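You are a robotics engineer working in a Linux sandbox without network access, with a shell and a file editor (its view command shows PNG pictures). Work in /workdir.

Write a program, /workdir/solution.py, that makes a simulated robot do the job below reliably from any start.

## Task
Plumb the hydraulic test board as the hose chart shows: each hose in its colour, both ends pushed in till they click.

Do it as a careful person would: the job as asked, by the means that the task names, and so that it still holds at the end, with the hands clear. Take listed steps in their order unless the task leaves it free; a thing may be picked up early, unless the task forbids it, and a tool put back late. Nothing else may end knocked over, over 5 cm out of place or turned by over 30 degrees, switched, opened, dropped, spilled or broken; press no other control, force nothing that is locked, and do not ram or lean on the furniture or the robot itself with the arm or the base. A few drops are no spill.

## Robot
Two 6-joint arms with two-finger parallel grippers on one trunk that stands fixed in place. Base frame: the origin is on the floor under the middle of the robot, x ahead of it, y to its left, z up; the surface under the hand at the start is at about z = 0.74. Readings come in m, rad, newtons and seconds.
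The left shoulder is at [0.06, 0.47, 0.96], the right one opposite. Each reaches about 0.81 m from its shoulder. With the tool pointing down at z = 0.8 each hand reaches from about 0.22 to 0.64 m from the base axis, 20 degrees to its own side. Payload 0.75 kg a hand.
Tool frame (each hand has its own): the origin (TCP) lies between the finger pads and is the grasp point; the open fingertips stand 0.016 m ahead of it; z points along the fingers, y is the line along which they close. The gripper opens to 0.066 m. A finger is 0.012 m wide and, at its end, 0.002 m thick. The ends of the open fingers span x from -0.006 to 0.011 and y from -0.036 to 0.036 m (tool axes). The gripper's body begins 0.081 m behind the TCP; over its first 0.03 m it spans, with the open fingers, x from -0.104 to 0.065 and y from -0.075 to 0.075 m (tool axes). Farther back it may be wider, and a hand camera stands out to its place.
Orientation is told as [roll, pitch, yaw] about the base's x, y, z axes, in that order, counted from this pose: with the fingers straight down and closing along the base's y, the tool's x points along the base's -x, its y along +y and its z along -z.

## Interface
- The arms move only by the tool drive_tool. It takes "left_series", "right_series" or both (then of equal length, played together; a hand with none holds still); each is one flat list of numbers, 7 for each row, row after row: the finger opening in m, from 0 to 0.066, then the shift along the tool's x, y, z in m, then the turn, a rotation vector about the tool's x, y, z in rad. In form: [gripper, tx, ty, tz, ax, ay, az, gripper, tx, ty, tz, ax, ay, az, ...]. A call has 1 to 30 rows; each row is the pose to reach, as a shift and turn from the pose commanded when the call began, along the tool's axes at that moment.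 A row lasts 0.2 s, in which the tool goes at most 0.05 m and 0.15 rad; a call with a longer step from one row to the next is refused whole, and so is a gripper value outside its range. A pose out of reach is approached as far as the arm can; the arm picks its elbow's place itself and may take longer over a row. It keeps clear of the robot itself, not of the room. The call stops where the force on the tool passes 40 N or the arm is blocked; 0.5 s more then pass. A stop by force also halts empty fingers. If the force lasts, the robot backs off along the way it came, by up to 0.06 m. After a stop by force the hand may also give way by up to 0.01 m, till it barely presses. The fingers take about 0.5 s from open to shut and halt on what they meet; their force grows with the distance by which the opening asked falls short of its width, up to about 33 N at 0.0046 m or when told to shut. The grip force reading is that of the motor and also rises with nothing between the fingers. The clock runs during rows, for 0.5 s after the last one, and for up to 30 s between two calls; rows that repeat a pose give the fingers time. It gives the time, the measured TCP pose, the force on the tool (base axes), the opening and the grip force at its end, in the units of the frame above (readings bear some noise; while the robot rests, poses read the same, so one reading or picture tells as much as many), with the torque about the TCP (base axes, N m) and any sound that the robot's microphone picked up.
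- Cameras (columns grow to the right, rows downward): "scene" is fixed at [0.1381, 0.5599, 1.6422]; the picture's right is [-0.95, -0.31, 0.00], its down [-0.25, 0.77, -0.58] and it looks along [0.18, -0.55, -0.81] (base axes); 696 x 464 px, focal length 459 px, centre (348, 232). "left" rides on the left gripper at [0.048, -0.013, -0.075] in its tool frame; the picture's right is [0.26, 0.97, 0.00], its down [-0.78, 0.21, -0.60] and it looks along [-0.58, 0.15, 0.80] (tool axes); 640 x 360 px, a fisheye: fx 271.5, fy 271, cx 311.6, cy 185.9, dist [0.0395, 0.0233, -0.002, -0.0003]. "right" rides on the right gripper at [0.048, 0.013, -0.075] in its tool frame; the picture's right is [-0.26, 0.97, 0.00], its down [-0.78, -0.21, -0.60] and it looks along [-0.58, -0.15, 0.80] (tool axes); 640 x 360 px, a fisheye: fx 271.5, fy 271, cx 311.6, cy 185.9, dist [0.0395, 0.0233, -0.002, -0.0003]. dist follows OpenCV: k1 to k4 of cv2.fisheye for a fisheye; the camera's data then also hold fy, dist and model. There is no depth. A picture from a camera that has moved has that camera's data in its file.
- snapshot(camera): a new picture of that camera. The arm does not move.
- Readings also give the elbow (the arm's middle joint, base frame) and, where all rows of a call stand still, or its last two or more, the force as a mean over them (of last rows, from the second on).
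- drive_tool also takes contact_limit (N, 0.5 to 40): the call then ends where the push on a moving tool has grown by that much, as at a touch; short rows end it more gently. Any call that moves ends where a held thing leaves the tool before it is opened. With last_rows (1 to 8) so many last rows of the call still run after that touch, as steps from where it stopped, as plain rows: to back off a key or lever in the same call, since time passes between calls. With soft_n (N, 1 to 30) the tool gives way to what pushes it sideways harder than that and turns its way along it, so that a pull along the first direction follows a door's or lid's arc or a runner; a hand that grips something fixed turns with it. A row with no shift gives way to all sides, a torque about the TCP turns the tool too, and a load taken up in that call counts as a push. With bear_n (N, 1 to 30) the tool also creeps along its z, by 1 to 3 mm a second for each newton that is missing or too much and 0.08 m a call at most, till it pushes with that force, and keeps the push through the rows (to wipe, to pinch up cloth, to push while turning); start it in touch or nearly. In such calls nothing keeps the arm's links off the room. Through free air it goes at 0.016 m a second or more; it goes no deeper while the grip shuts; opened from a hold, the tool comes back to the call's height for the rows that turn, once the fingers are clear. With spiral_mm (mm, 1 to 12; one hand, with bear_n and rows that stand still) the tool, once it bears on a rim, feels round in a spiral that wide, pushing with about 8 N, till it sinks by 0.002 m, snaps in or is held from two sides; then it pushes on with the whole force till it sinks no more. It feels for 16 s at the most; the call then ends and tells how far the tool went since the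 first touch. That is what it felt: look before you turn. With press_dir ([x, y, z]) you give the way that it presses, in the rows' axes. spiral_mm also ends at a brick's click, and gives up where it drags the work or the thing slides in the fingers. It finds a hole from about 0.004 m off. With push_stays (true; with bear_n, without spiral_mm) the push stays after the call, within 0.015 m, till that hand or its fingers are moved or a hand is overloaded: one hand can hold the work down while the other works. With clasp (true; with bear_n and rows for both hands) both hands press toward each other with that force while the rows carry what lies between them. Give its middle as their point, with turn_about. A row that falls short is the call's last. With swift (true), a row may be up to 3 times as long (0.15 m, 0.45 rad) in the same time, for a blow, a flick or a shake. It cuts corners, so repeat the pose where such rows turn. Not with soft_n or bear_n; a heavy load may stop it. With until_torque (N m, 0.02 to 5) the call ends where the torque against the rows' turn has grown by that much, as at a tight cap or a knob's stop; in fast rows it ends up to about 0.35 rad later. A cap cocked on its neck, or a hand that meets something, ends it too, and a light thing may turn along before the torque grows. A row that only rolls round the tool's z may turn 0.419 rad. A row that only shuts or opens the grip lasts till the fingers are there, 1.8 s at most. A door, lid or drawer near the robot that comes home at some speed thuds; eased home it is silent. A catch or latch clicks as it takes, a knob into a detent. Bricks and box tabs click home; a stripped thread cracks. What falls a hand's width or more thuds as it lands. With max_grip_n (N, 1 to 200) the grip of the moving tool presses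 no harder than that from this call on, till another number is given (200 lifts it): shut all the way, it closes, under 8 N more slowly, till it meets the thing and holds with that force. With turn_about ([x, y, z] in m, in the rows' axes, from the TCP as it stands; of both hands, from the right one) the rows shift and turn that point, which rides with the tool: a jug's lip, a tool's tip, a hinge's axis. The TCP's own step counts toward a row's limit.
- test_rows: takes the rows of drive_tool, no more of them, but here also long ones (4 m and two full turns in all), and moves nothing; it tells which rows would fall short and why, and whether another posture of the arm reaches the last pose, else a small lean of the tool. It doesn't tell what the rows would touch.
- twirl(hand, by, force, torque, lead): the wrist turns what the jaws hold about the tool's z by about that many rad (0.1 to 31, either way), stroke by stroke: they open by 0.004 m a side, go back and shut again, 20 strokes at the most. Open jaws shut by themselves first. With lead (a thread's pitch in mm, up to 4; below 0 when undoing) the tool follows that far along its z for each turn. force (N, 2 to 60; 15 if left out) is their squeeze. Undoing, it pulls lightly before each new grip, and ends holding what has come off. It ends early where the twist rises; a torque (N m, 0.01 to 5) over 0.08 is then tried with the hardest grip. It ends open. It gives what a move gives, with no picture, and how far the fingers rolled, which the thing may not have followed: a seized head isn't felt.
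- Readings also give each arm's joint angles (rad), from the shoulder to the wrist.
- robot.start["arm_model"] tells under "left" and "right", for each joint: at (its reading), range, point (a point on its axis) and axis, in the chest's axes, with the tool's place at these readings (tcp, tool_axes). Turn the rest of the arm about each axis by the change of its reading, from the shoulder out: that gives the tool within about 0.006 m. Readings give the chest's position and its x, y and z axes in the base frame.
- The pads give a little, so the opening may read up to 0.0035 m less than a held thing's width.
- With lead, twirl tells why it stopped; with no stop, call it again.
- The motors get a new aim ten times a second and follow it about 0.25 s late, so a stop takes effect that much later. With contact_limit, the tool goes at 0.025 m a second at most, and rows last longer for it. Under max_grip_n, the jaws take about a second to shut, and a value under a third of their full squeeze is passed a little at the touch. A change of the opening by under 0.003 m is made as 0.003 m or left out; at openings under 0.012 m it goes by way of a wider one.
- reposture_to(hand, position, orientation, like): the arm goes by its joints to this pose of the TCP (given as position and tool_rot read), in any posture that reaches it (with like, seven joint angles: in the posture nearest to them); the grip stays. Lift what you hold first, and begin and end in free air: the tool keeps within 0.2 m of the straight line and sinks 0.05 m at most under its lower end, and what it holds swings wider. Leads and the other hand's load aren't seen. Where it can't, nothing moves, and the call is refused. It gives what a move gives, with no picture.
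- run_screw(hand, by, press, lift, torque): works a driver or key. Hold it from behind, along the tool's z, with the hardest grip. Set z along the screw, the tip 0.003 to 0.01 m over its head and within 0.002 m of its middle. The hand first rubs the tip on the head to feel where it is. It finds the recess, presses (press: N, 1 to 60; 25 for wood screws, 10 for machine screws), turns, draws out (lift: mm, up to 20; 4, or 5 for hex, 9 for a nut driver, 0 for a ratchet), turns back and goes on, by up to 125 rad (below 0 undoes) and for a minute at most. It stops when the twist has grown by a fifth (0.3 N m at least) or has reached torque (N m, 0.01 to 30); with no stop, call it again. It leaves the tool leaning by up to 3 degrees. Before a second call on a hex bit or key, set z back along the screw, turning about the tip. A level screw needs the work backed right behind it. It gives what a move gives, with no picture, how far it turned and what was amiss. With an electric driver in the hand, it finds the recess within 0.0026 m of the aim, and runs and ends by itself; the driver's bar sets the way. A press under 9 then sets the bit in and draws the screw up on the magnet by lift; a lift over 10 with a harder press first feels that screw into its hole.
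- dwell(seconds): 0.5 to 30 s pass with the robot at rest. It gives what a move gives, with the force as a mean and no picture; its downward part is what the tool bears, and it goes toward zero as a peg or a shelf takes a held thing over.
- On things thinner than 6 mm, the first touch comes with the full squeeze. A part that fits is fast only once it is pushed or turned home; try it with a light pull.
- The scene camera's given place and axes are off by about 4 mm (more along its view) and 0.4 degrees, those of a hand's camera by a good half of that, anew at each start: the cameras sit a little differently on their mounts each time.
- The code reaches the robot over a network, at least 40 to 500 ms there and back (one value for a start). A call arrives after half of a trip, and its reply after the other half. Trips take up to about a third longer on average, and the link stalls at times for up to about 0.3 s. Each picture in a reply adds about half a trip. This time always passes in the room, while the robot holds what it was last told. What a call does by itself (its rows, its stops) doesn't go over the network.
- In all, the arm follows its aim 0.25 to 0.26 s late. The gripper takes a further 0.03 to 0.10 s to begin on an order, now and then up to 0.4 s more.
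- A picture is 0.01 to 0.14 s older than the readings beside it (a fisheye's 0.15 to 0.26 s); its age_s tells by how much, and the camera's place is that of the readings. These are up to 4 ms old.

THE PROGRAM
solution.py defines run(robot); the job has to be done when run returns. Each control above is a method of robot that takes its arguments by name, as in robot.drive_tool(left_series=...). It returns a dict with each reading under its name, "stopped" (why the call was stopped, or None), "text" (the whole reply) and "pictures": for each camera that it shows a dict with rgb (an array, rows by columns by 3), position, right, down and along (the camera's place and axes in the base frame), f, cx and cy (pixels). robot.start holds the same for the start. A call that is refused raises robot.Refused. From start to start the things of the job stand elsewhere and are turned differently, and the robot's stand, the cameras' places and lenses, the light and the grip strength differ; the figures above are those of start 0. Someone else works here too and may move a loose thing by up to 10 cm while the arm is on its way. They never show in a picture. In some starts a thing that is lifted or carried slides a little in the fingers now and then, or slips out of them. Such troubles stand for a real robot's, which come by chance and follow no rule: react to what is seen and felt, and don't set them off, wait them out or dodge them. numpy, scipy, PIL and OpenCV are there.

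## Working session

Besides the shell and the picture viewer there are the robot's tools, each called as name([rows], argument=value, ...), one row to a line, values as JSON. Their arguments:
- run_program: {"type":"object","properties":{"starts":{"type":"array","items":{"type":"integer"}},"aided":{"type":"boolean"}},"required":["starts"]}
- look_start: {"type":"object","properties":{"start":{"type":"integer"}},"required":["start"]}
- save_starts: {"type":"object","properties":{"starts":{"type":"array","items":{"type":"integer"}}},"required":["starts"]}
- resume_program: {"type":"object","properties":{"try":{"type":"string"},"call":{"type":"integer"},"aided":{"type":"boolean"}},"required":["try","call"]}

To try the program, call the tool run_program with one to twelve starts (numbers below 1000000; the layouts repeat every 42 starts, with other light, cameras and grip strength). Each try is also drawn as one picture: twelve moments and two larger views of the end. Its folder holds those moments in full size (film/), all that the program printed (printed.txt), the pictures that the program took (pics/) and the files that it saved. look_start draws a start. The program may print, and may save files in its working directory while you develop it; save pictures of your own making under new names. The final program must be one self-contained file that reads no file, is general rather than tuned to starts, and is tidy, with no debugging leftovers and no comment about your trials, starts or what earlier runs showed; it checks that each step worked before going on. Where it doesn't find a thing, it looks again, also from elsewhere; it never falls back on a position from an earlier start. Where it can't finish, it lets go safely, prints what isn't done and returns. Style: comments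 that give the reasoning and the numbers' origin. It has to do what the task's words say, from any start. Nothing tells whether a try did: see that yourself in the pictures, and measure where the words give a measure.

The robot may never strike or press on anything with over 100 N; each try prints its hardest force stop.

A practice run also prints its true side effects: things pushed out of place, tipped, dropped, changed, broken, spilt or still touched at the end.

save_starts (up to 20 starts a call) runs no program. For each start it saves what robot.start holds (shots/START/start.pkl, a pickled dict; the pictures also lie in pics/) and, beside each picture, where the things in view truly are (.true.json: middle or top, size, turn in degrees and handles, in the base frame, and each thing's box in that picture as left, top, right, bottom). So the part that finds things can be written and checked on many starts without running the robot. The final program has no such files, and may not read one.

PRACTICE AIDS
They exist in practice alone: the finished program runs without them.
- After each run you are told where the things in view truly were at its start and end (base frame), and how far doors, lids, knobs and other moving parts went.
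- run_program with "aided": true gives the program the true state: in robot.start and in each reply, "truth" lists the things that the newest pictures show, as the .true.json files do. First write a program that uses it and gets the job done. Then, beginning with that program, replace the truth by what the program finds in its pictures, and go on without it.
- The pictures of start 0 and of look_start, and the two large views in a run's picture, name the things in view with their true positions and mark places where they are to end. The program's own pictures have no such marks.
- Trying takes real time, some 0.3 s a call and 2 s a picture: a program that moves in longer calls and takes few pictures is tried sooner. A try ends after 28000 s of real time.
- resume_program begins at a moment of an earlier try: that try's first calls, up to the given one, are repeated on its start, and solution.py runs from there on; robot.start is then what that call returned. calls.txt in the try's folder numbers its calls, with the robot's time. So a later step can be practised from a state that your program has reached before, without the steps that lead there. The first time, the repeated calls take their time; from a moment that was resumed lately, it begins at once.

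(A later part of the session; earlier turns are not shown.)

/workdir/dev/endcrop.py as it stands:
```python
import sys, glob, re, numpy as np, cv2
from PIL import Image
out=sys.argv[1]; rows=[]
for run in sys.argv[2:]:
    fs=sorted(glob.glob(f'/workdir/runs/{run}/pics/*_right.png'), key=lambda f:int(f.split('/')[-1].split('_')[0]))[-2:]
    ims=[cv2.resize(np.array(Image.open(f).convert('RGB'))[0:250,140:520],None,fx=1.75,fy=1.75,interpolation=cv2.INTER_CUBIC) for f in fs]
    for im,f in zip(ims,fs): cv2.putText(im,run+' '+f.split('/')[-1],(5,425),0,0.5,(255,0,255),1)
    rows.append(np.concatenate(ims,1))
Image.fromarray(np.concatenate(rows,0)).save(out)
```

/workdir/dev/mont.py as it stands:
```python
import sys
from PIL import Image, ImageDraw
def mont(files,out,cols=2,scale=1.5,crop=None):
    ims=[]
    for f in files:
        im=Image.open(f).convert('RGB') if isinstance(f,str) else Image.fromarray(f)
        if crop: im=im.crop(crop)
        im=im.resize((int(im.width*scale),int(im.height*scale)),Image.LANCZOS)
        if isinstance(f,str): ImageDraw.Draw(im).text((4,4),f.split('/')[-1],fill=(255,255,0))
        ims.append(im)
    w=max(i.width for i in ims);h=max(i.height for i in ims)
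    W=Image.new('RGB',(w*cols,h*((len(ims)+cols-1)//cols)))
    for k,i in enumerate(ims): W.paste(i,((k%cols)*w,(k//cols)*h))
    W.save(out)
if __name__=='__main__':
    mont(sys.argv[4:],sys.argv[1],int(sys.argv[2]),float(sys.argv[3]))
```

run_program(starts=[211,213,215,217,220,222,224,225,226,227,233,237], aided=false)

```text
start 211: the program ran to its end; ended at 1544 s after 759 calls; force stops 1, the hardest at 40 N; side effects: none; picture: runs/053_start211/film.png
truly, at the start (base frame, m): red hose middle [0.528, 0.202, 0.743]; red hose end middle [0.382, 0.191, 0.746], turned -85.0 degrees; red hose end middle [0.673, 0.217, 0.746], turned -85.0 degrees; blue hose middle [0.58, -0.351, 0.743]; blue hose end middle [0.434, -0.337, 0.746], turned -95.0 degrees; blue hose end middle [0.726, -0.361, 0.746], turned -95.0 degrees; yellow hose middle [0.436, 0.225, 0.743]; yellow hose end middle [0.29, 0.224, 0.746], turned -90.0 degrees; yellow hose end middle [0.583, 0.222, 0.746], turned -90.0 degrees; yellow hose middle [0.492, -0.367, 0.743]; yellow hose end middle [0.346, -0.37, 0.746], turned -89.0 degrees; yellow hose end middle [0.639, -0.367, 0.746], turned -89.0 degrees; green hose middle [0.531, 0.265, 0.743]; green hose end middle [0.385, 0.253, 0.746], turned -85.0 degrees; green hose end middle [0.677, 0.279, 0.746], turned -85.0 degrees; green hose middle [0.448, -0.246, 0.743]
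truly, at the end (base frame, m): red hose middle [0.414, 0.078, 0.859]; red hose end middle [0.35, 0.097, 0.789], turned -78.0 degrees; red hose end middle [0.46, 0.094, 0.789], turned -32.0 degrees; blue hose middle [0.439, 0.04, 0.837]; blue hose end middle [0.35, 0.059, 0.789], turned -162.0 degrees; blue hose end middle [0.53, 0.069, 0.789], turned -12.0 degrees; yellow hose middle [0.436, -0.019, 0.857]; yellow hose end middle [0.351, -0.017, 0.789], turned -55.0 degrees; yellow hose end middle [0.505, -0.001, 0.789], turned -14.0 degrees; yellow hose middle [0.402, -0.011, 0.847]; yellow hose end middle [0.35, 0.021, 0.789], turned -10.0 degrees; yellow hose end middle [0.435, -0.001, 0.789], turned 25.0 degrees; green hose middle [0.435, -0.075, 0.854]; green hose end middle [0.35, -0.093, 0.789], turned -37.0 degrees; green hose end middle [0.505, -0.081, 0.789], turned -95.0 degrees; green hose middle [0.415, -0.051, 0.851]
A yellow plug has clicked into port 2.
A yellow plug has clicked into port boom rod.
A yellow plug has clicked into port 1.
A yellow plug has clicked into port boom base.
A blue plug has clicked into port T.
A blue plug has clicked into port tank.
A red plug has clicked into port P.
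A red plug has clicked into port pump.
A green plug has clicked into port 3.
A green plug has clicked into port stick base.
A green plug has clicked into port 4.
A green plug has clicked into port stick rod.
A white plug has clicked into port 5.
A white plug has clicked into port bucket base.
A white plug has clicked into port 6.
A white plug has clicked into port bucket rod.
All hoses are in, and each end has clicked.

start 213: the program ran to its end; ended at 1525 s after 737 calls; force stops 2, the hardest at 40 N; side effects: none; picture: runs/053_start213/film.png
truly, at the start (base frame, m): red hose middle [0.46, 0.172, 0.743]; red hose end middle [0.314, 0.174, 0.746], turned -90.0 degrees; red hose end middle [0.606, 0.174, 0.746], turned -90.0 degrees; blue hose middle [0.561, -0.299, 0.743]; blue hose end middle [0.415, -0.315, 0.746], turned -83.0 degrees; blue hose end middle [0.706, -0.281, 0.746], turned -84.0 degrees; yellow hose middle [0.457, 0.218, 0.743]; yellow hose end middle [0.311, 0.209, 0.746], turned -87.0 degrees; yellow hose end middle [0.603, 0.224, 0.746], turned -87.0 degrees; yellow hose middle [0.503, -0.382, 0.743]; yellow hose end middle [0.357, -0.385, 0.746], turned -89.0 degrees; yellow hose end middle [0.65, -0.382, 0.746], turned -89.0 degrees; green hose middle [0.446, 0.253, 0.743]; green hose end middle [0.3, 0.246, 0.746], turned -87.0 degrees; green hose end middle [0.592, 0.262, 0.746], turned -87.0 degrees; green hose middle [0.46, -0.247, 0.743]
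truly, at the end (base frame, m): red hose middle [0.414, 0.079, 0.86]; red hose end middle [0.35, 0.097, 0.789], turned -73.0 degrees; red hose end middle [0.46, 0.094, 0.789], turned -22.0 degrees; blue hose middle [0.446, 0.049, 0.846]; blue hose end middle [0.35, 0.059, 0.789], turned -74.0 degrees; blue hose end middle [0.53, 0.069, 0.789], turned -16.0 degrees; yellow hose middle [0.434, -0.02, 0.855]; yellow hose end middle [0.35, -0.017, 0.789], turned -88.0 degrees; yellow hose end middle [0.505, -0.001, 0.789], turned 14.0 degrees; yellow hose middle [0.402, -0.012, 0.858]; yellow hose end middle [0.349, 0.021, 0.789], turned -87.0 degrees; yellow hose end middle [0.435, -0.002, 0.789], turned -25.0 degrees; green hose middle [0.435, -0.084, 0.856]; green hose end middle [0.35, -0.093, 0.789], turned -74.0 degrees; green hose end middle [0.505, -0.081, 0.789], turned -95.0 degrees; green hose middle [0.409, -0.041, 0.849]
A yellow plug has clicked into port 2.
A yellow plug has clicked into port boom rod.
A yellow plug has clicked into port 1.
A yellow plug has clicked into port boom base.
A blue plug has clicked into port T.
A blue plug has clicked into port tank.
A red plug has clicked into port P.
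A red plug has clicked into port pump.
A green plug has clicked into port 3.
A green plug has clicked into port stick base.
A green plug has clicked into port 4.
A green plug has clicked into port stick rod.
A white plug has clicked into port 5.
A white plug has clicked into port bucket base.
A white plug has clicked into port 6.
A white plug has clicked into port bucket rod.
All hoses are in, and each end has clicked.

start 215: the program ran to its end; ended at 2175 s after 981 calls; force stops 3, the hardest at 40 N; side effects: none; picture: runs/053_start215/film.png
truly, at the start (base frame, m): red hose middle [0.41, 0.272, 0.743]; red hose end middle [0.264, 0.274, 0.746], turned -90.0 degrees; red hose end middle [0.556, 0.274, 0.746], turned -90.0 degrees; blue hose middle [0.477, -0.221, 0.743]; blue hose end middle [0.331, -0.211, 0.746], turned -93.0 degrees; blue hose end middle [0.623, -0.226, 0.746], turned -93.0 degrees; yellow hose middle [0.38, 0.312, 0.743]; yellow hose end middle [0.233, 0.312, 0.746], turned -91.0 degrees; yellow hose end middle [0.526, 0.308, 0.746], turned -91.0 degrees; yellow hose middle [0.432, -0.268, 0.743]; yellow hose end middle [0.286, -0.264, 0.746], turned -92.0 degrees; yellow hose end middle [0.578, -0.275, 0.746], turned -92.0 degrees; green hose middle [0.519, 0.377, 0.743]; green hose end middle [0.373, 0.392, 0.746], turned -97.0 degrees; green hose end middle [0.665, 0.37, 0.746], turned -93.0 degrees; green hose middle [0.394, -0.152, 0.743]
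truly, at the end (base frame, m): red hose middle [0.349, 0.159, 0.831]; red hose end middle [0.3, 0.197, 0.789], turned -120.0 degrees; red hose end middle [0.41, 0.195, 0.789], turned -117.0 degrees; blue hose middle [0.385, 0.142, 0.823]; blue hose end middle [0.3, 0.159, 0.789], turned -144.0 degrees; blue hose end middle [0.48, 0.169, 0.789], turned -109.0 degrees; yellow hose middle [0.378, 0.073, 0.848]; yellow hose end middle [0.3, 0.083, 0.789], turned -147.0 degrees; yellow hose end middle [0.455, 0.099, 0.789], turned -42.0 degrees; yellow hose middle [0.343, 0.091, 0.859]; yellow hose end middle [0.3, 0.121, 0.789], turned -115.0 degrees; yellow hose end middle [0.385, 0.099, 0.789], turned -43.0 degrees; green hose middle [0.394, 0.019, 0.839]; green hose end middle [0.3, 0.007, 0.789], turned -65.0 degrees; green hose end middle [0.455, 0.019, 0.789], turned -66.0 degrees; green hose middle [0.364, 0.059, 0.845]
A yellow plug has clicked into port 2.
A yellow plug has clicked into port boom rod.
A yellow plug has clicked into port 1.
A yellow plug has clicked into port boom base.
A blue plug has clicked into port T.
A blue plug has clicked into port tank.
A red plug has clicked into port P.
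A red plug has clicked into port pump.
A green plug has clicked into port 3.
A green plug has clicked into port stick base.
A green plug has clicked into port 4.
A green plug has clicked into port stick rod.
A white plug has clicked into port 5.
A white plug has clicked into port bucket base.
A white plug has clicked into port 6.
A white plug has clicked into port bucket rod.
All hoses are in, and each end has clicked.

start 217: the program ran to its end; ended at 1623 s after 799 calls; force stops 3, the hardest at 40 N; side effects: none; picture: runs/053_start217/film.png
truly, at the start (base frame, m): red hose middle [0.456, 0.167, 0.743]; red hose end middle [0.31, 0.162, 0.746], turned -88.0 degrees; red hose end middle [0.602, 0.174, 0.746], turned -88.0 degrees; blue hose middle [0.512, -0.378, 0.743]; blue hose end middle [0.369, -0.362, 0.746], turned -107.0 degrees; blue hose end middle [0.656, -0.363, 0.746], turned -83.0 degrees; yellow hose middle [0.492, 0.227, 0.743]; yellow hose end middle [0.346, 0.224, 0.746], turned -90.0 degrees; yellow hose end middle [0.638, 0.227, 0.746], turned -90.0 degrees; yellow hose middle [0.487, -0.346, 0.744]; yellow hose end middle [0.343, -0.336, 0.746], turned -86.0 degrees; yellow hose end middle [0.622, -0.396, 0.746], turned -117.0 degrees; green hose middle [0.46, 0.259, 0.743]; green hose end middle [0.314, 0.26, 0.746], turned -90.0 degrees; green hose end middle [0.606, 0.26, 0.746], turned -90.0 degrees; green hose middle [0.46, -0.247, 0.743]
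truly, at the end (base frame, m): red hose middle [0.415, 0.078, 0.859]; red hose end middle [0.35, 0.097, 0.789], turned -78.0 degrees; red hose end middle [0.46, 0.094, 0.789], turned -23.0 degrees; blue hose middle [0.437, 0.04, 0.836]; blue hose end middle [0.349, 0.059, 0.789], turned -163.0 degrees; blue hose end middle [0.53, 0.069, 0.789], turned -17.0 degrees; yellow hose middle [0.435, -0.025, 0.853]; yellow hose end middle [0.35, -0.017, 0.789], turned -89.0 degrees; yellow hose end middle [0.505, -0.001, 0.789], turned 16.0 degrees; yellow hose middle [0.403, -0.005, 0.861]; yellow hose end middle [0.35, 0.021, 0.789], turned -82.0 degrees; yellow hose end middle [0.435, -0.001, 0.789], turned -34.0 degrees; green hose middle [0.413, -0.042, 0.849]; green hose end middle [0.35, -0.055, 0.789], turned -34.0 degrees; green hose end middle [0.435, -0.081, 0.789], turned -113.0 degrees; green hose middle [0.434, -0.07, 0.847]
A yellow plug has clicked into port 2.
A yellow plug has clicked into port boom rod.
A yellow plug has clicked into port 1.
A yellow plug has clicked into port boom base.
A blue plug has clicked into port T.
A blue plug has clicked into port tank.
A red plug has clicked into port P.
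A red plug has clicked into port pump.
A green plug has clicked into port 3.
A green plug has clicked into port stick base.
A green plug has clicked into port 4.
A green plug has clicked into port stick rod.
A white plug has clicked into port 5.
A white plug has clicked into port bucket base.
A white plug has clicked into port 6.
A white plug has clicked into port bucket rod.
All hoses are in, and each end has clicked.

start 220: the program ran to its end; ended at 2878 s after 1380 calls; force stops 1, the hardest at 40 N; side effects: none; picture: runs/053_start220/film.png
truly, at the start (base frame, m): red hose middle [0.396, 0.277, 0.743]; red hose end middle [0.25, 0.273, 0.746], turned -88.0 degrees; red hose end middle [0.542, 0.283, 0.746], turned -88.0 degrees; blue hose middle [0.523, -0.257, 0.743]; blue hose end middle [0.377, -0.242, 0.746], turned -92.0 degrees; blue hose end middle [0.668, -0.273, 0.746], turned -95.0 degrees; yellow hose middle [0.408, 0.318, 0.743]; yellow hose end middle [0.262, 0.307, 0.746], turned -86.0 degrees; yellow hose end middle [0.554, 0.326, 0.746], turned -86.0 degrees; yellow hose middle [0.464, -0.262, 0.745]; yellow hose end middle [0.318, -0.275, 0.746], turned -87.0 degrees; yellow hose end middle [0.609, -0.245, 0.746], turned -82.0 degrees; green hose middle [0.471, 0.365, 0.743]; green hose end middle [0.325, 0.356, 0.746], turned -86.0 degrees; green hose end middle [0.617, 0.376, 0.746], turned -86.0 degrees; green hose middle [0.41, -0.147, 0.743]
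truly, at the end (base frame, m): red hose middle [0.353, 0.159, 0.831]; red hose end middle [0.3, 0.196, 0.789], turned -116.0 degrees; red hose end middle [0.41, 0.195, 0.789], turned -117.0 degrees; blue hose middle [0.384, 0.141, 0.828]; blue hose end middle [0.3, 0.159, 0.789], turned -139.0 degrees; blue hose end middle [0.48, 0.169, 0.789], turned -110.0 degrees; yellow hose middle [0.38, 0.065, 0.839]; yellow hose end middle [0.3, 0.082, 0.789], turned -118.0 degrees; yellow hose end middle [0.455, 0.099, 0.789], turned -27.0 degrees; yellow hose middle [0.338, 0.073, 0.82]; yellow hose end middle [0.3, 0.121, 0.789], turned -114.0 degrees; yellow hose end middle [0.385, 0.099, 0.789], turned -73.0 degrees; green hose middle [0.373, 0.041, 0.835]; green hose end middle [0.3, 0.007, 0.789], turned 29.0 degrees; green hose end middle [0.455, 0.019, 0.789], turned -67.0 degrees; green hose middle [0.343, 0.057, 0.811]
A yellow plug has clicked into port 2.
A yellow plug has clicked into port boom rod.
A yellow plug has clicked into port 1.
A yellow plug has clicked into port boom base.
A blue plug has clicked into port T.
A blue plug has clicked into port tank.
A red plug has clicked into port P.
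A red plug has clicked into port pump.
A green plug has clicked into port 3.
A green plug has clicked into port stick base.
A green plug has clicked into port 4.
A green plug has clicked into port stick rod.
A white plug has clicked into port 5.
A white plug has clicked into port bucket base.
A white plug has clicked into port 6.
Not done: the white hose from 6 to bucket rod.

start 222: the program ran to its end; ended at 1903 s after 851 calls; force stops 3, the hardest at 51 N; side effects: none; picture: runs/053_start222/film.png
truly, at the start (base frame, m): red hose middle [0.39, 0.17, 0.743]; red hose end middle [0.244, 0.174, 0.746], turned -91.0 degrees; red hose end middle [0.537, 0.17, 0.746], turned -91.0 degrees; blue hose middle [0.49, -0.319, 0.743]; blue hose end middle [0.344, -0.333, 0.746], turned -83.0 degrees; blue hose end middle [0.635, -0.301, 0.746], turned -84.0 degrees; yellow hose middle [0.469, 0.222, 0.743]; yellow hose end middle [0.323, 0.208, 0.746], turned -84.0 degrees; yellow hose end middle [0.614, 0.235, 0.746], turned -81.0 degrees; yellow hose middle [0.419, -0.371, 0.743]; yellow hose end middle [0.273, -0.386, 0.746], turned -85.0 degrees; yellow hose end middle [0.564, -0.359, 0.746], turned -85.0 degrees; green hose middle [0.407, 0.246, 0.743]; green hose end middle [0.262, 0.246, 0.746], turned -94.0 degrees; green hose end middle [0.552, 0.266, 0.746], turned -79.0 degrees; green hose middle [0.394, -0.238, 0.743]
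truly, at the end (base frame, m): red hose middle [0.349, 0.064, 0.81]; red hose end middle [0.3, 0.097, 0.789], turned -160.0 degrees; red hose end middle [0.41, 0.094, 0.789], turned -114.0 degrees; blue hose middle [0.386, 0.039, 0.832]; blue hose end middle [0.3, 0.059, 0.789], turned -142.0 degrees; blue hose end middle [0.48, 0.069, 0.789], turned -70.0 degrees; yellow hose middle [0.378, -0.035, 0.836]; yellow hose end middle [0.3, -0.017, 0.789], turned -141.0 degrees; yellow hose end middle [0.455, 0.0, 0.789], turned -46.0 degrees; yellow hose middle [0.337, -0.029, 0.821]; yellow hose end middle [0.3, 0.022, 0.789], turned -138.0 degrees; yellow hose end middle [0.385, -0.002, 0.789], turned -69.0 degrees; green hose middle [0.359, -0.039, 0.845]; green hose end middle [0.3, -0.055, 0.789], turned 14.0 degrees; green hose end middle [0.385, -0.081, 0.789], turned -141.0 degrees; green hose middle [0.357, -0.087, 0.818]
A yellow plug has clicked into port 2.
A yellow plug has clicked into port boom rod.
A yellow plug has clicked into port 1.
A yellow plug has clicked into port boom base.
A blue plug has clicked into port T.
A blue plug has clicked into port tank.
A red plug has clicked into port P.
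A red plug has clicked into port pump.
A green plug has slipped out of the right hand.
A green plug has clicked into port 3.
A green plug has clicked into port stick base.
A green plug has clicked into port 4.
A green plug has clicked into port stick rod.
A white plug has clicked into port 5.
A white plug has clicked into port bucket base.
A white plug has clicked into port 6.
A white plug has clicked into port bucket rod.
All hoses are in, and each end has clicked.

start 224: the program ran to its end; ended at 1606 s after 822 calls; force stops 0; side effects: none; picture: runs/053_start224/film.png
truly, at the start (base frame, m): red hose middle [0.518, 0.296, 0.743]; red hose end middle [0.372, 0.283, 0.746], turned -84.0 degrees; red hose end middle [0.663, 0.311, 0.746], turned -83.0 degrees; blue hose middle [0.52, -0.242, 0.744]; blue hose end middle [0.377, -0.268, 0.746], turned -72.0 degrees; blue hose end middle [0.666, -0.232, 0.746], turned -89.0 degrees; yellow hose middle [0.441, 0.307, 0.743]; yellow hose end middle [0.295, 0.299, 0.746], turned -89.0 degrees; yellow hose end middle [0.586, 0.32, 0.746], turned -81.0 degrees; yellow hose middle [0.426, -0.253, 0.743]; yellow hose end middle [0.281, -0.239, 0.746], turned -93.0 degrees; yellow hose end middle [0.571, -0.272, 0.746], turned -93.0 degrees; green hose middle [0.471, 0.325, 0.748]; green hose end middle [0.325, 0.331, 0.746], turned -84.0 degrees; green hose end middle [0.616, 0.315, 0.748], turned -95.0 degrees; green hose middle [0.46, -0.147, 0.743]
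truly, at the end (base frame, m): red hose middle [0.414, 0.179, 0.859]; red hose end middle [0.35, 0.197, 0.789], turned -70.0 degrees; red hose end middle [0.46, 0.194, 0.789], turned -28.0 degrees; blue hose middle [0.446, 0.151, 0.848]; blue hose end middle [0.35, 0.159, 0.789], turned -71.0 degrees; blue hose end middle [0.53, 0.169, 0.789], turned -21.0 degrees; yellow hose middle [0.435, 0.082, 0.855]; yellow hose end middle [0.35, 0.083, 0.789], turned -82.0 degrees; yellow hose end middle [0.505, 0.099, 0.789], turned 12.0 degrees; yellow hose middle [0.384, 0.071, 0.81]; yellow hose end middle [0.435, 0.098, 0.789], turned 142.0 degrees; yellow hose end middle [0.35, 0.121, 0.789], turned 14.0 degrees; green hose middle [0.434, 0.029, 0.851]; green hose end middle [0.35, 0.007, 0.789], turned 24.0 degrees; green hose end middle [0.505, 0.019, 0.789], turned -156.0 degrees; green hose middle [0.414, 0.053, 0.852]
A yellow plug has clicked into port 2.
A yellow plug has clicked into port boom rod.
A yellow plug has clicked into port 1.
A yellow plug has clicked into port boom base.
A blue plug has clicked into port T.
A blue plug has clicked into port tank.
A red plug has clicked into port P.
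A red plug has clicked into port pump.
A green plug has clicked into port 3.
A green plug has clicked into port stick base.
A green plug has clicked into port 4.
A green plug has clicked into port stick rod.
A white plug has clicked into port 5.
A white plug has clicked into port bucket base.
A white plug has clicked into port 6.
A white plug has clicked into port bucket rod.
All hoses are in, and each end has clicked.

start 225: the program ran to its end; ended at 1590 s after 724 calls; force stops 0; side effects: none; picture: runs/053_start225/film.png
truly, at the start (base frame, m): red hose middle [0.41, 0.223, 0.743]; red hose end middle [0.264, 0.224, 0.746], turned -90.0 degrees; red hose end middle [0.556, 0.224, 0.746], turned -91.0 degrees; blue hose middle [0.397, -0.289, 0.743]; blue hose end middle [0.25, -0.291, 0.746], turned -88.0 degrees; blue hose end middle [0.543, -0.283, 0.746], turned -88.0 degrees; yellow hose middle [0.501, 0.306, 0.744]; yellow hose end middle [0.363, 0.256, 0.746], turned -72.0 degrees; yellow hose end middle [0.641, 0.348, 0.746], turned -74.0 degrees; yellow hose middle [0.455, -0.324, 0.743]; yellow hose end middle [0.31, -0.309, 0.746], turned -97.0 degrees; yellow hose end middle [0.6, -0.343, 0.746], turned -97.0 degrees; green hose middle [0.423, 0.275, 0.746]; green hose end middle [0.285, 0.319, 0.746], turned -97.0 degrees; green hose end middle [0.547, 0.2, 0.746], turned -126.0 degrees; green hose middle [0.475, -0.217, 0.743]
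truly, at the end (base frame, m): red hose middle [0.348, 0.112, 0.812]; red hose end middle [0.3, 0.147, 0.789], turned -157.0 degrees; red hose end middle [0.41, 0.144, 0.789], turned -114.0 degrees; blue hose middle [0.386, 0.09, 0.832]; blue hose end middle [0.3, 0.109, 0.789], turned -140.0 degrees; blue hose end middle [0.48, 0.12, 0.789], turned -75.0 degrees; yellow hose middle [0.382, 0.019, 0.846]; yellow hose end middle [0.3, 0.034, 0.789], turned -132.0 degrees; yellow hose end middle [0.455, 0.049, 0.789], turned 14.0 degrees; yellow hose middle [0.337, 0.033, 0.808]; yellow hose end middle [0.3, 0.071, 0.789], turned -138.0 degrees; yellow hose end middle [0.385, 0.05, 0.789], turned -90.0 degrees; green hose middle [0.386, -0.015, 0.837]; green hose end middle [0.3, -0.043, 0.789], turned -11.0 degrees; green hose end middle [0.455, -0.031, 0.789], turned -88.0 degrees; green hose middle [0.357, 0.002, 0.813]
A yellow plug has clicked into port 2.
A yellow plug has clicked into port boom rod.
A yellow plug has clicked into port 1.
A yellow plug has clicked into port boom base.
A blue plug has clicked into port T.
A blue plug has clicked into port tank.
A red plug has clicked into port P.
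A red plug has clicked into port pump.
A green plug has clicked into port 3.
A green plug has clicked into port stick base.
A green plug has clicked into port 4.
A green plug has clicked into port stick rod.
A white plug has clicked into port 5.
A white plug has clicked into port bucket base.
A white plug has clicked into port 6.
A white plug has clicked into port bucket rod.
All hoses are in, and each end has clicked.

start 226: the program ran to its end; ended at 1423 s after 688 calls; force stops 0; side effects: none; picture: runs/053_start226/film.png
truly, at the start (base frame, m): red hose middle [0.451, 0.13, 0.743]; red hose end middle [0.305, 0.13, 0.746], turned -89.0 degrees; red hose end middle [0.597, 0.133, 0.746], turned -89.0 degrees; blue hose middle [0.567, -0.377, 0.743]; blue hose end middle [0.421, -0.374, 0.746], turned -90.0 degrees; blue hose end middle [0.713, -0.377, 0.746], turned -90.0 degrees; yellow hose middle [0.466, 0.168, 0.743]; yellow hose end middle [0.32, 0.164, 0.746], turned -89.0 degrees; yellow hose end middle [0.612, 0.169, 0.746], turned -89.0 degrees; yellow hose middle [0.495, -0.426, 0.743]; yellow hose end middle [0.349, -0.438, 0.746], turned -86.0 degrees; yellow hose end middle [0.641, -0.417, 0.746], turned -86.0 degrees; green hose middle [0.548, 0.15, 0.743]; green hose end middle [0.401, 0.148, 0.746], turned -89.0 degrees; green hose end middle [0.694, 0.154, 0.746], turned -89.0 degrees; green hose middle [0.526, -0.318, 0.743]
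truly, at the end (base frame, m): red hose middle [0.415, 0.028, 0.859]; red hose end middle [0.35, 0.047, 0.789], turned -75.0 degrees; red hose end middle [0.46, 0.044, 0.789], turned -26.0 degrees; blue hose middle [0.438, -0.009, 0.84]; blue hose end middle [0.35, 0.009, 0.789], turned -147.0 degrees; blue hose end middle [0.53, 0.019, 0.789], turned -12.0 degrees; yellow hose middle [0.434, -0.073, 0.853]; yellow hose end middle [0.35, -0.067, 0.789], turned -89.0 degrees; yellow hose end middle [0.505, -0.051, 0.789], turned 10.0 degrees; yellow hose middle [0.402, -0.057, 0.862]; yellow hose end middle [0.35, -0.029, 0.789], turned -75.0 degrees; yellow hose end middle [0.435, -0.051, 0.789], turned -32.0 degrees; green hose middle [0.431, -0.121, 0.852]; green hose end middle [0.351, -0.143, 0.789], turned 45.0 degrees; green hose end middle [0.505, -0.131, 0.789], turned -127.0 degrees; green hose middle [0.413, -0.102, 0.857]
A yellow plug has clicked into port 2.
A yellow plug has clicked into port boom rod.
A yellow plug has clicked into port 1.
A yellow plug has clicked into port boom base.
A blue plug has clicked into port T.
A blue plug has clicked into port tank.
A red plug has clicked into port P.
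A red plug has clicked into port pump.
A green plug has clicked into port 3.
A green plug has clicked into port stick base.
A green plug has clicked into port 4.
A green plug has clicked into port stick rod.
A white plug has clicked into port 5.
A white plug has clicked into port bucket base.
A white plug has clicked into port 6.
A white plug has clicked into port bucket rod.
All hoses are in, and each end has clicked.

start 227: the program ran to its end; ended at 1611 s after 721 calls; force stops 0; side effects: none; picture: runs/053_start227/film.png
truly, at the start (base frame, m): red hose middle [0.51, 0.172, 0.743]; red hose end middle [0.364, 0.174, 0.746], turned -90.0 degrees; red hose end middle [0.656, 0.174, 0.746], turned -90.0 degrees; blue hose middle [0.615, -0.382, 0.745]; blue hose end middle [0.477, -0.343, 0.746], turned -112.0 degrees; blue hose end middle [0.76, -0.389, 0.746], turned -88.0 degrees; yellow hose middle [0.587, 0.218, 0.743]; yellow hose end middle [0.442, 0.2, 0.746], turned -82.0 degrees; yellow hose end middle [0.732, 0.238, 0.746], turned -79.0 degrees; yellow hose middle [0.552, -0.389, 0.745]; yellow hose end middle [0.411, -0.363, 0.746], turned -96.0 degrees; yellow hose end middle [0.679, -0.453, 0.746], turned -127.0 degrees; green hose middle [0.516, 0.242, 0.743]; green hose end middle [0.37, 0.245, 0.746], turned -92.0 degrees; green hose end middle [0.662, 0.252, 0.746], turned -84.0 degrees; green hose middle [0.51, -0.247, 0.743]
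truly, at the end (base frame, m): red hose middle [0.467, 0.079, 0.859]; red hose end middle [0.4, 0.097, 0.789], turned -75.0 degrees; red hose end middle [0.51, 0.094, 0.789], turned -22.0 degrees; blue hose middle [0.495, 0.055, 0.848]; blue hose end middle [0.399, 0.059, 0.789], turned -67.0 degrees; blue hose end middle [0.58, 0.069, 0.789], turned -15.0 degrees; yellow hose middle [0.487, -0.021, 0.854]; yellow hose end middle [0.4, -0.017, 0.789], turned -86.0 degrees; yellow hose end middle [0.555, -0.002, 0.789], turned 18.0 degrees; yellow hose middle [0.454, 0.003, 0.863]; yellow hose end middle [0.399, 0.021, 0.789], turned -52.0 degrees; yellow hose end middle [0.485, -0.001, 0.789], turned -37.0 degrees; green hose middle [0.486, -0.076, 0.853]; green hose end middle [0.4, -0.093, 0.789], turned -40.0 degrees; green hose end middle [0.555, -0.081, 0.789], turned -94.0 degrees; green hose middle [0.462, -0.051, 0.858]
A yellow plug has clicked into port 2.
A yellow plug has clicked into port boom rod.
A yellow plug has clicked into port 1.
A yellow plug has clicked into port boom base.
A blue plug has clicked into port T.
A blue plug has clicked into port tank.
A red plug has clicked into port P.
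A red plug has clicked into port pump.
A green plug has clicked into port 3.
A green plug has clicked into port stick base.
A green plug has clicked into port 4.
A green plug has clicked into port stick rod.
A white plug has clicked into port 5.
A white plug has clicked into port bucket base.
A white plug has clicked into port 6.
A white plug has clicked into port bucket rod.
All hoses are in, and each end has clicked.

start 233: the program ran to its end; ended at 1411 s after 740 calls; force stops 0; side effects: none; picture: runs/053_start233/film.png
truly, at the start (base frame, m): red hose middle [0.41, 0.223, 0.743]; red hose end middle [0.264, 0.224, 0.746], turned -90.0 degrees; red hose end middle [0.556, 0.224, 0.746], turned -90.0 degrees; blue hose middle [0.525, -0.306, 0.744]; blue hose end middle [0.382, -0.277, 0.746], turned -100.0 degrees; blue hose end middle [0.67, -0.326, 0.746], turned -96.0 degrees; yellow hose middle [0.427, 0.274, 0.743]; yellow hose end middle [0.28, 0.276, 0.746], turned -92.0 degrees; yellow hose end middle [0.573, 0.268, 0.746], turned -92.0 degrees; yellow hose middle [0.469, -0.297, 0.743]; yellow hose end middle [0.324, -0.308, 0.746], turned -87.0 degrees; yellow hose end middle [0.615, -0.297, 0.746], turned -93.0 degrees; green hose middle [0.445, 0.314, 0.743]; green hose end middle [0.299, 0.318, 0.746], turned -91.0 degrees; green hose end middle [0.591, 0.313, 0.746], turned -91.0 degrees; green hose middle [0.405, -0.188, 0.743]
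truly, at the end (base frame, m): red hose middle [0.349, 0.108, 0.821]; red hose end middle [0.3, 0.147, 0.789], turned -143.0 degrees; red hose end middle [0.41, 0.144, 0.789], turned -111.0 degrees; blue hose middle [0.385, 0.091, 0.828]; blue hose end middle [0.3, 0.109, 0.789], turned -140.0 degrees; blue hose end middle [0.48, 0.119, 0.789], turned -111.0 degrees; yellow hose middle [0.378, 0.023, 0.846]; yellow hose end middle [0.3, 0.033, 0.789], turned -143.0 degrees; yellow hose end middle [0.455, 0.05, 0.789], turned -62.0 degrees; yellow hose middle [0.337, 0.022, 0.818]; yellow hose end middle [0.3, 0.071, 0.789], turned -135.0 degrees; yellow hose end middle [0.385, 0.049, 0.789], turned -91.0 degrees; green hose middle [0.377, -0.011, 0.843]; green hose end middle [0.3, -0.042, 0.789], turned 30.0 degrees; green hose end middle [0.455, -0.031, 0.789], turned -100.0 degrees; green hose middle [0.358, 0.011, 0.848]
A yellow plug has clicked into port 2.
A yellow plug has clicked into port boom rod.
A yellow plug has clicked into port 1.
A yellow plug has clicked into port boom base.
A blue plug has clicked into port T.
A blue plug has clicked into port tank.
A red plug has clicked into port P.
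A red plug has clicked into port pump.
A green plug has clicked into port 3.
A green plug has clicked into port stick base.
A green plug has clicked into port 4.
A green plug has clicked into port stick rod.
A white plug has clicked into port 5.
A white plug has clicked into port bucket base.
A white plug has clicked into port 6.
A white plug has clicked into port bucket rod.
All hoses are in, and each end has clicked.

start 237: the program ran to its end; ended at 1699 s after 769 calls; force stops 0; side effects: none; picture: runs/053_start237/film.png
truly, at the start (base frame, m): red hose middle [0.402, 0.226, 0.743]; red hose end middle [0.256, 0.233, 0.746], turned -92.0 degrees; red hose end middle [0.548, 0.223, 0.746], turned -92.0 degrees; blue hose middle [0.477, -0.286, 0.743]; blue hose end middle [0.332, -0.268, 0.746], turned -97.0 degrees; blue hose end middle [0.623, -0.301, 0.746], turned -97.0 degrees; yellow hose middle [0.429, 0.269, 0.743]; yellow hose end middle [0.283, 0.273, 0.746], turned -92.0 degrees; yellow hose end middle [0.575, 0.262, 0.746], turned -92.0 degrees; yellow hose middle [0.38, -0.33, 0.743]; yellow hose end middle [0.234, -0.344, 0.746], turned -85.0 degrees; yellow hose end middle [0.525, -0.319, 0.746], turned -85.0 degrees; green hose middle [0.481, 0.32, 0.743]; green hose end middle [0.337, 0.297, 0.746], turned -80.0 degrees; green hose end middle [0.625, 0.346, 0.746], turned -80.0 degrees; green hose middle [0.397, -0.199, 0.743]
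truly, at the end (base frame, m): red hose middle [0.35, 0.11, 0.816]; red hose end middle [0.3, 0.147, 0.789], turned -151.0 degrees; red hose end middle [0.41, 0.145, 0.789], turned -113.0 degrees; blue hose middle [0.384, 0.091, 0.829]; blue hose end middle [0.3, 0.109, 0.789], turned -146.0 degrees; blue hose end middle [0.48, 0.119, 0.789], turned -108.0 degrees; yellow hose middle [0.377, 0.015, 0.842]; yellow hose end middle [0.3, 0.033, 0.789], turned -115.0 degrees; yellow hose end middle [0.455, 0.049, 0.789], turned -68.0 degrees; yellow hose middle [0.343, 0.025, 0.835]; yellow hose end middle [0.3, 0.071, 0.789], turned -139.0 degrees; yellow hose end middle [0.385, 0.049, 0.789], turned -51.0 degrees; green hose middle [0.387, -0.031, 0.852]; green hose end middle [0.3, -0.043, 0.789], turned -70.0 degrees; green hose end middle [0.455, -0.031, 0.789], turned -94.0 degrees; green hose middle [0.355, 0.009, 0.851]
A yellow plug has clicked into port 2.
A yellow plug has clicked into port boom rod.
A yellow plug has clicked into port 1.
A yellow plug has clicked into port boom base.
A blue plug has clicked into port T.
A blue plug has clicked into port tank.
A red plug has clicked into port P.
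A red plug has clicked into port pump.
A green plug has clicked into port 3.
A green plug has clicked into port stick base.
A green plug has clicked into port 4.
A green plug has clicked into port stick rod.
A white plug has clicked into port 5.
A white plug has clicked into port bucket base.
A white plug has clicked into port 6.
A white plug has clicked into port bucket rod.
All hoses are in, and each end has clicked.
```

```bash
cd /workdir; python3 dev/endcrop.py v/eA.png 053_start211 053_start213 053_start215;  python3 dev/endcrop.py v/eB.png 053_start217 053_start222 053_start224; python3 dev/endcrop.py v/eC.png 053_start225 053_start226 053_start227; python3 dev/endcrop.py v/eD.png 053_start233 053_start237 053_start220; ls runs/053_start220/pics | grep 'right.png' | sort -n | sed 's/_right.png//' | awk '$1>500' | tr '\n' ' '
```

```text
594 596 598 600 602 604 615 625 627 629 631 636 643 653 655 657 659 661 663 674 684 686 689 691 693 701 712 714 716 718 720 722 732 741 751 753 755 757 768 770 772 774 786 788 790 792 803 820 822 824 826 828 835 845 847 849 851 853 855 866 874 884 886 888 892 903 913 916 919 922 924 932 934 936 938 940 946 950 952 954 959 963 965 967 969 971 973 976 979 981 983 985 987 989 991 993 995 1014 1017 1019 1021 1025 1030 1032 1034 1036 1040 1045 1047 1049 1051 1053 1057 1061 1063 1066 1068 1070 1074 1078 1080 1082 1084 1086 1088 1090 1092 1094 1096 1098 1100 1102 1104 1106 1108 1110 1112 1114 1116 1118 1120 1123 1125 1127 1129 1133 1138 1140 1142 1144 1148 1153 1155 1157 1159 1161 1165 1169 1171 1173 1175 1178 1182 1186 1188 1190 1192 1194 1196 1198 1200 1202 1204 1206 1208 1210 1212 1214 1216 1218 1220 1222 1224 1232 1234 1237 1239 1242 1244 1248 1253 1255 1257 1259 1263 1268 1270 1272 1274 1276 1280 1284 1286 1288 1290 1292 1296 1300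 1302 1304 1307 1309 1311 1313 1315 1317 1319 1321 1323 1325 1327 1329 1331 1333 1335 1337 1339 1341 1343 1345 1347 1351 1356 1358 1360 1362 1366 1372 1374 1376 1378 1380 1384 1388 1390 1392 1394 1396 1400 1404 1406 1408 1410 1412 1414 1416 1418 1420 1422 1424 1426 1428 1430 1432 1434 1436 1438 1440 1442 1451 1453 
```

View /workdir/runs/053_start220/film.png

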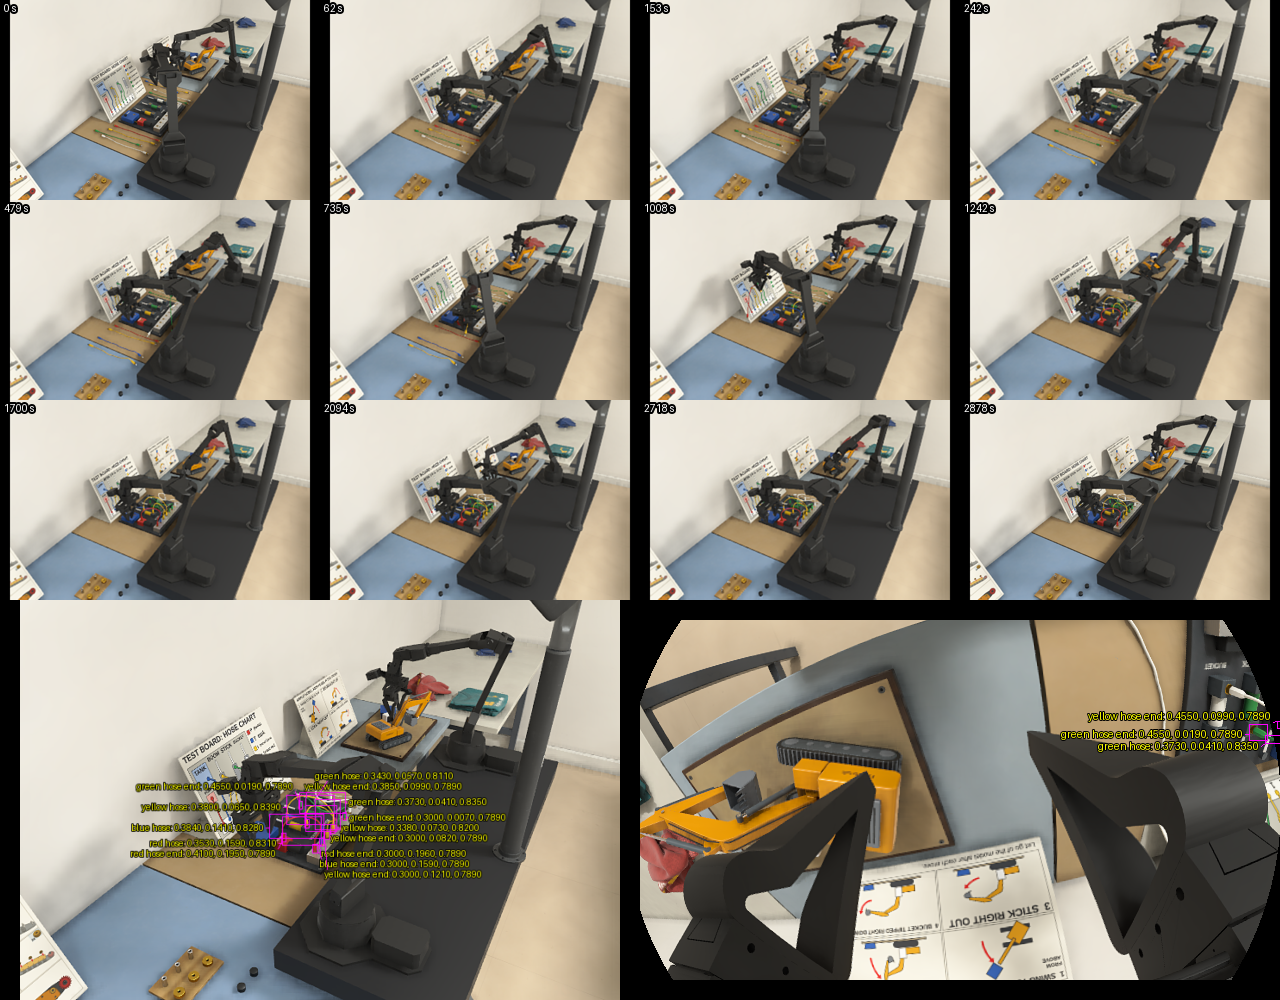

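View /workdir/v/eD.png

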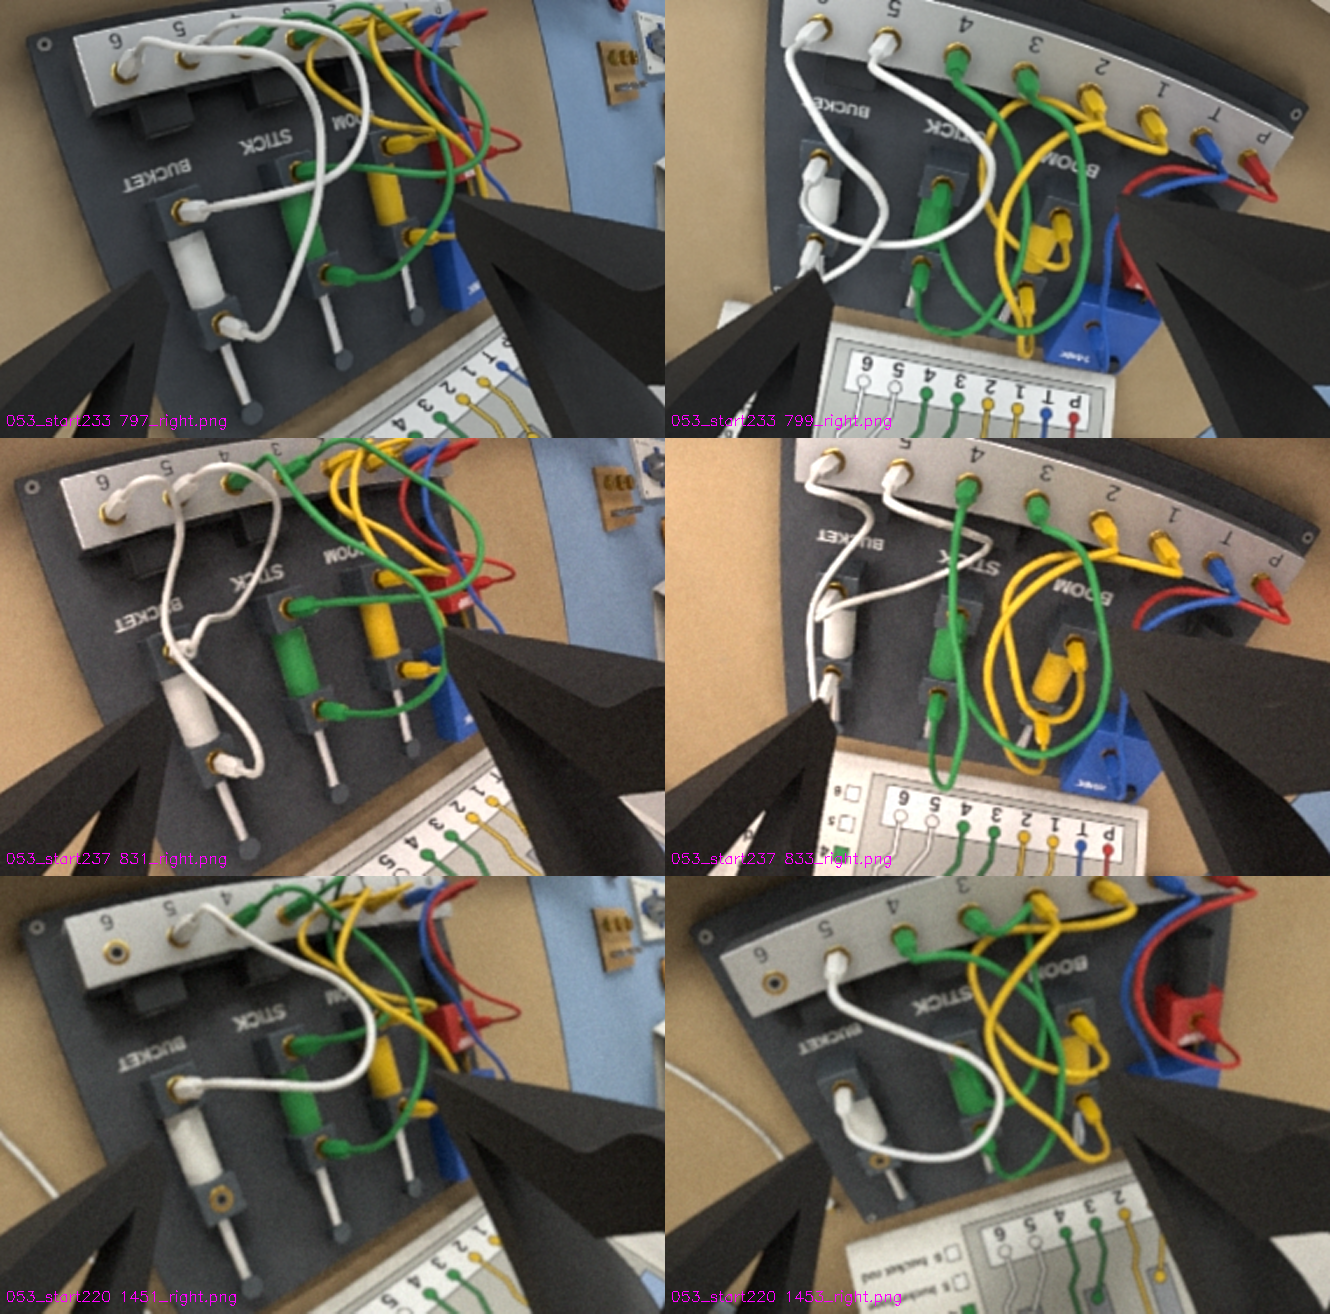

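```bash
cd /workdir/runs/053_start220/pics; python3 /workdir/dev/mont.py /workdir/v/m220a.png 5 0.55 $(for k in 903 913 916 919 922 924 932 934 936 938 940 946 950 952 954 959 963 965 967 969 971 973 976 979 981 983 985 987 989 991; do echo ${k}_right.png; done); python3 /workdir/dev/mont.py /workdir/v/m220b.png 5 0.55 $(for k in 993 995 1014 1017 1019 1021 1025 1030 1032 1034 1036 1040 1045 1047 1049 1051 1053 1057 1061 1063 1066 1068 1070 1074 1078 1080 1082 1084 1086 1088; do echo ${k}_right.png; done); sed -n '880,925p' ../calls.txt | tr '\n' ';'
```

```text
880 1801.2 s drive_tool;881 1801.3 s snapshot;882 1806.9 s drive_tool;883 1808.0 s reposture_to;884 1814.2 s drive_tool;885 1814.4 s snapshot;886 1821.6 s drive_tool;887 1821.8 s snapshot;888 1827.3 s drive_tool;889 1827.4 s snapshot;890 1833.4 s drive_tool;891 1834.7 s reposture_to;892 1839.1 s drive_tool;893 1843.3 s drive_tool;894 1843.4 s snapshot;895 1849.0 s drive_tool;896 1850.2 s reposture_to;897 1856.4 s drive_tool;898 1856.5 s snapshot;899 1858.9 s drive_tool;900 1859.0 s snapshot;901 1863.0 s drive_tool;902 1863.2 s snapshot;903 1867.5 s drive_tool;904 1867.7 s snapshot;905 1873.8 s drive_tool;906 1873.9 s snapshot;907 1880.9 s drive_tool;908 1881.0 s snapshot;909 1888.5 s drive_tool;910 1888.7 s snapshot;911 1894.9 s drive_tool;912 1899.7 s drive_tool;913 1899.8 s snapshot;914 1902.2 s drive_tool;915 1902.3 s snapshot;916 1906.4 s drive_tool;917 1906.5 s snapshot;918 1910.8 s drive_tool;919 1911.0 s snapshot;920 1917.0 s drive_tool;921 1917.1 s snapshot;922 1924.1 s drive_tool;923 1924.3 s snapshot;924 1931.9 s drive_tool;925 1932.0 s snapshot;
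```

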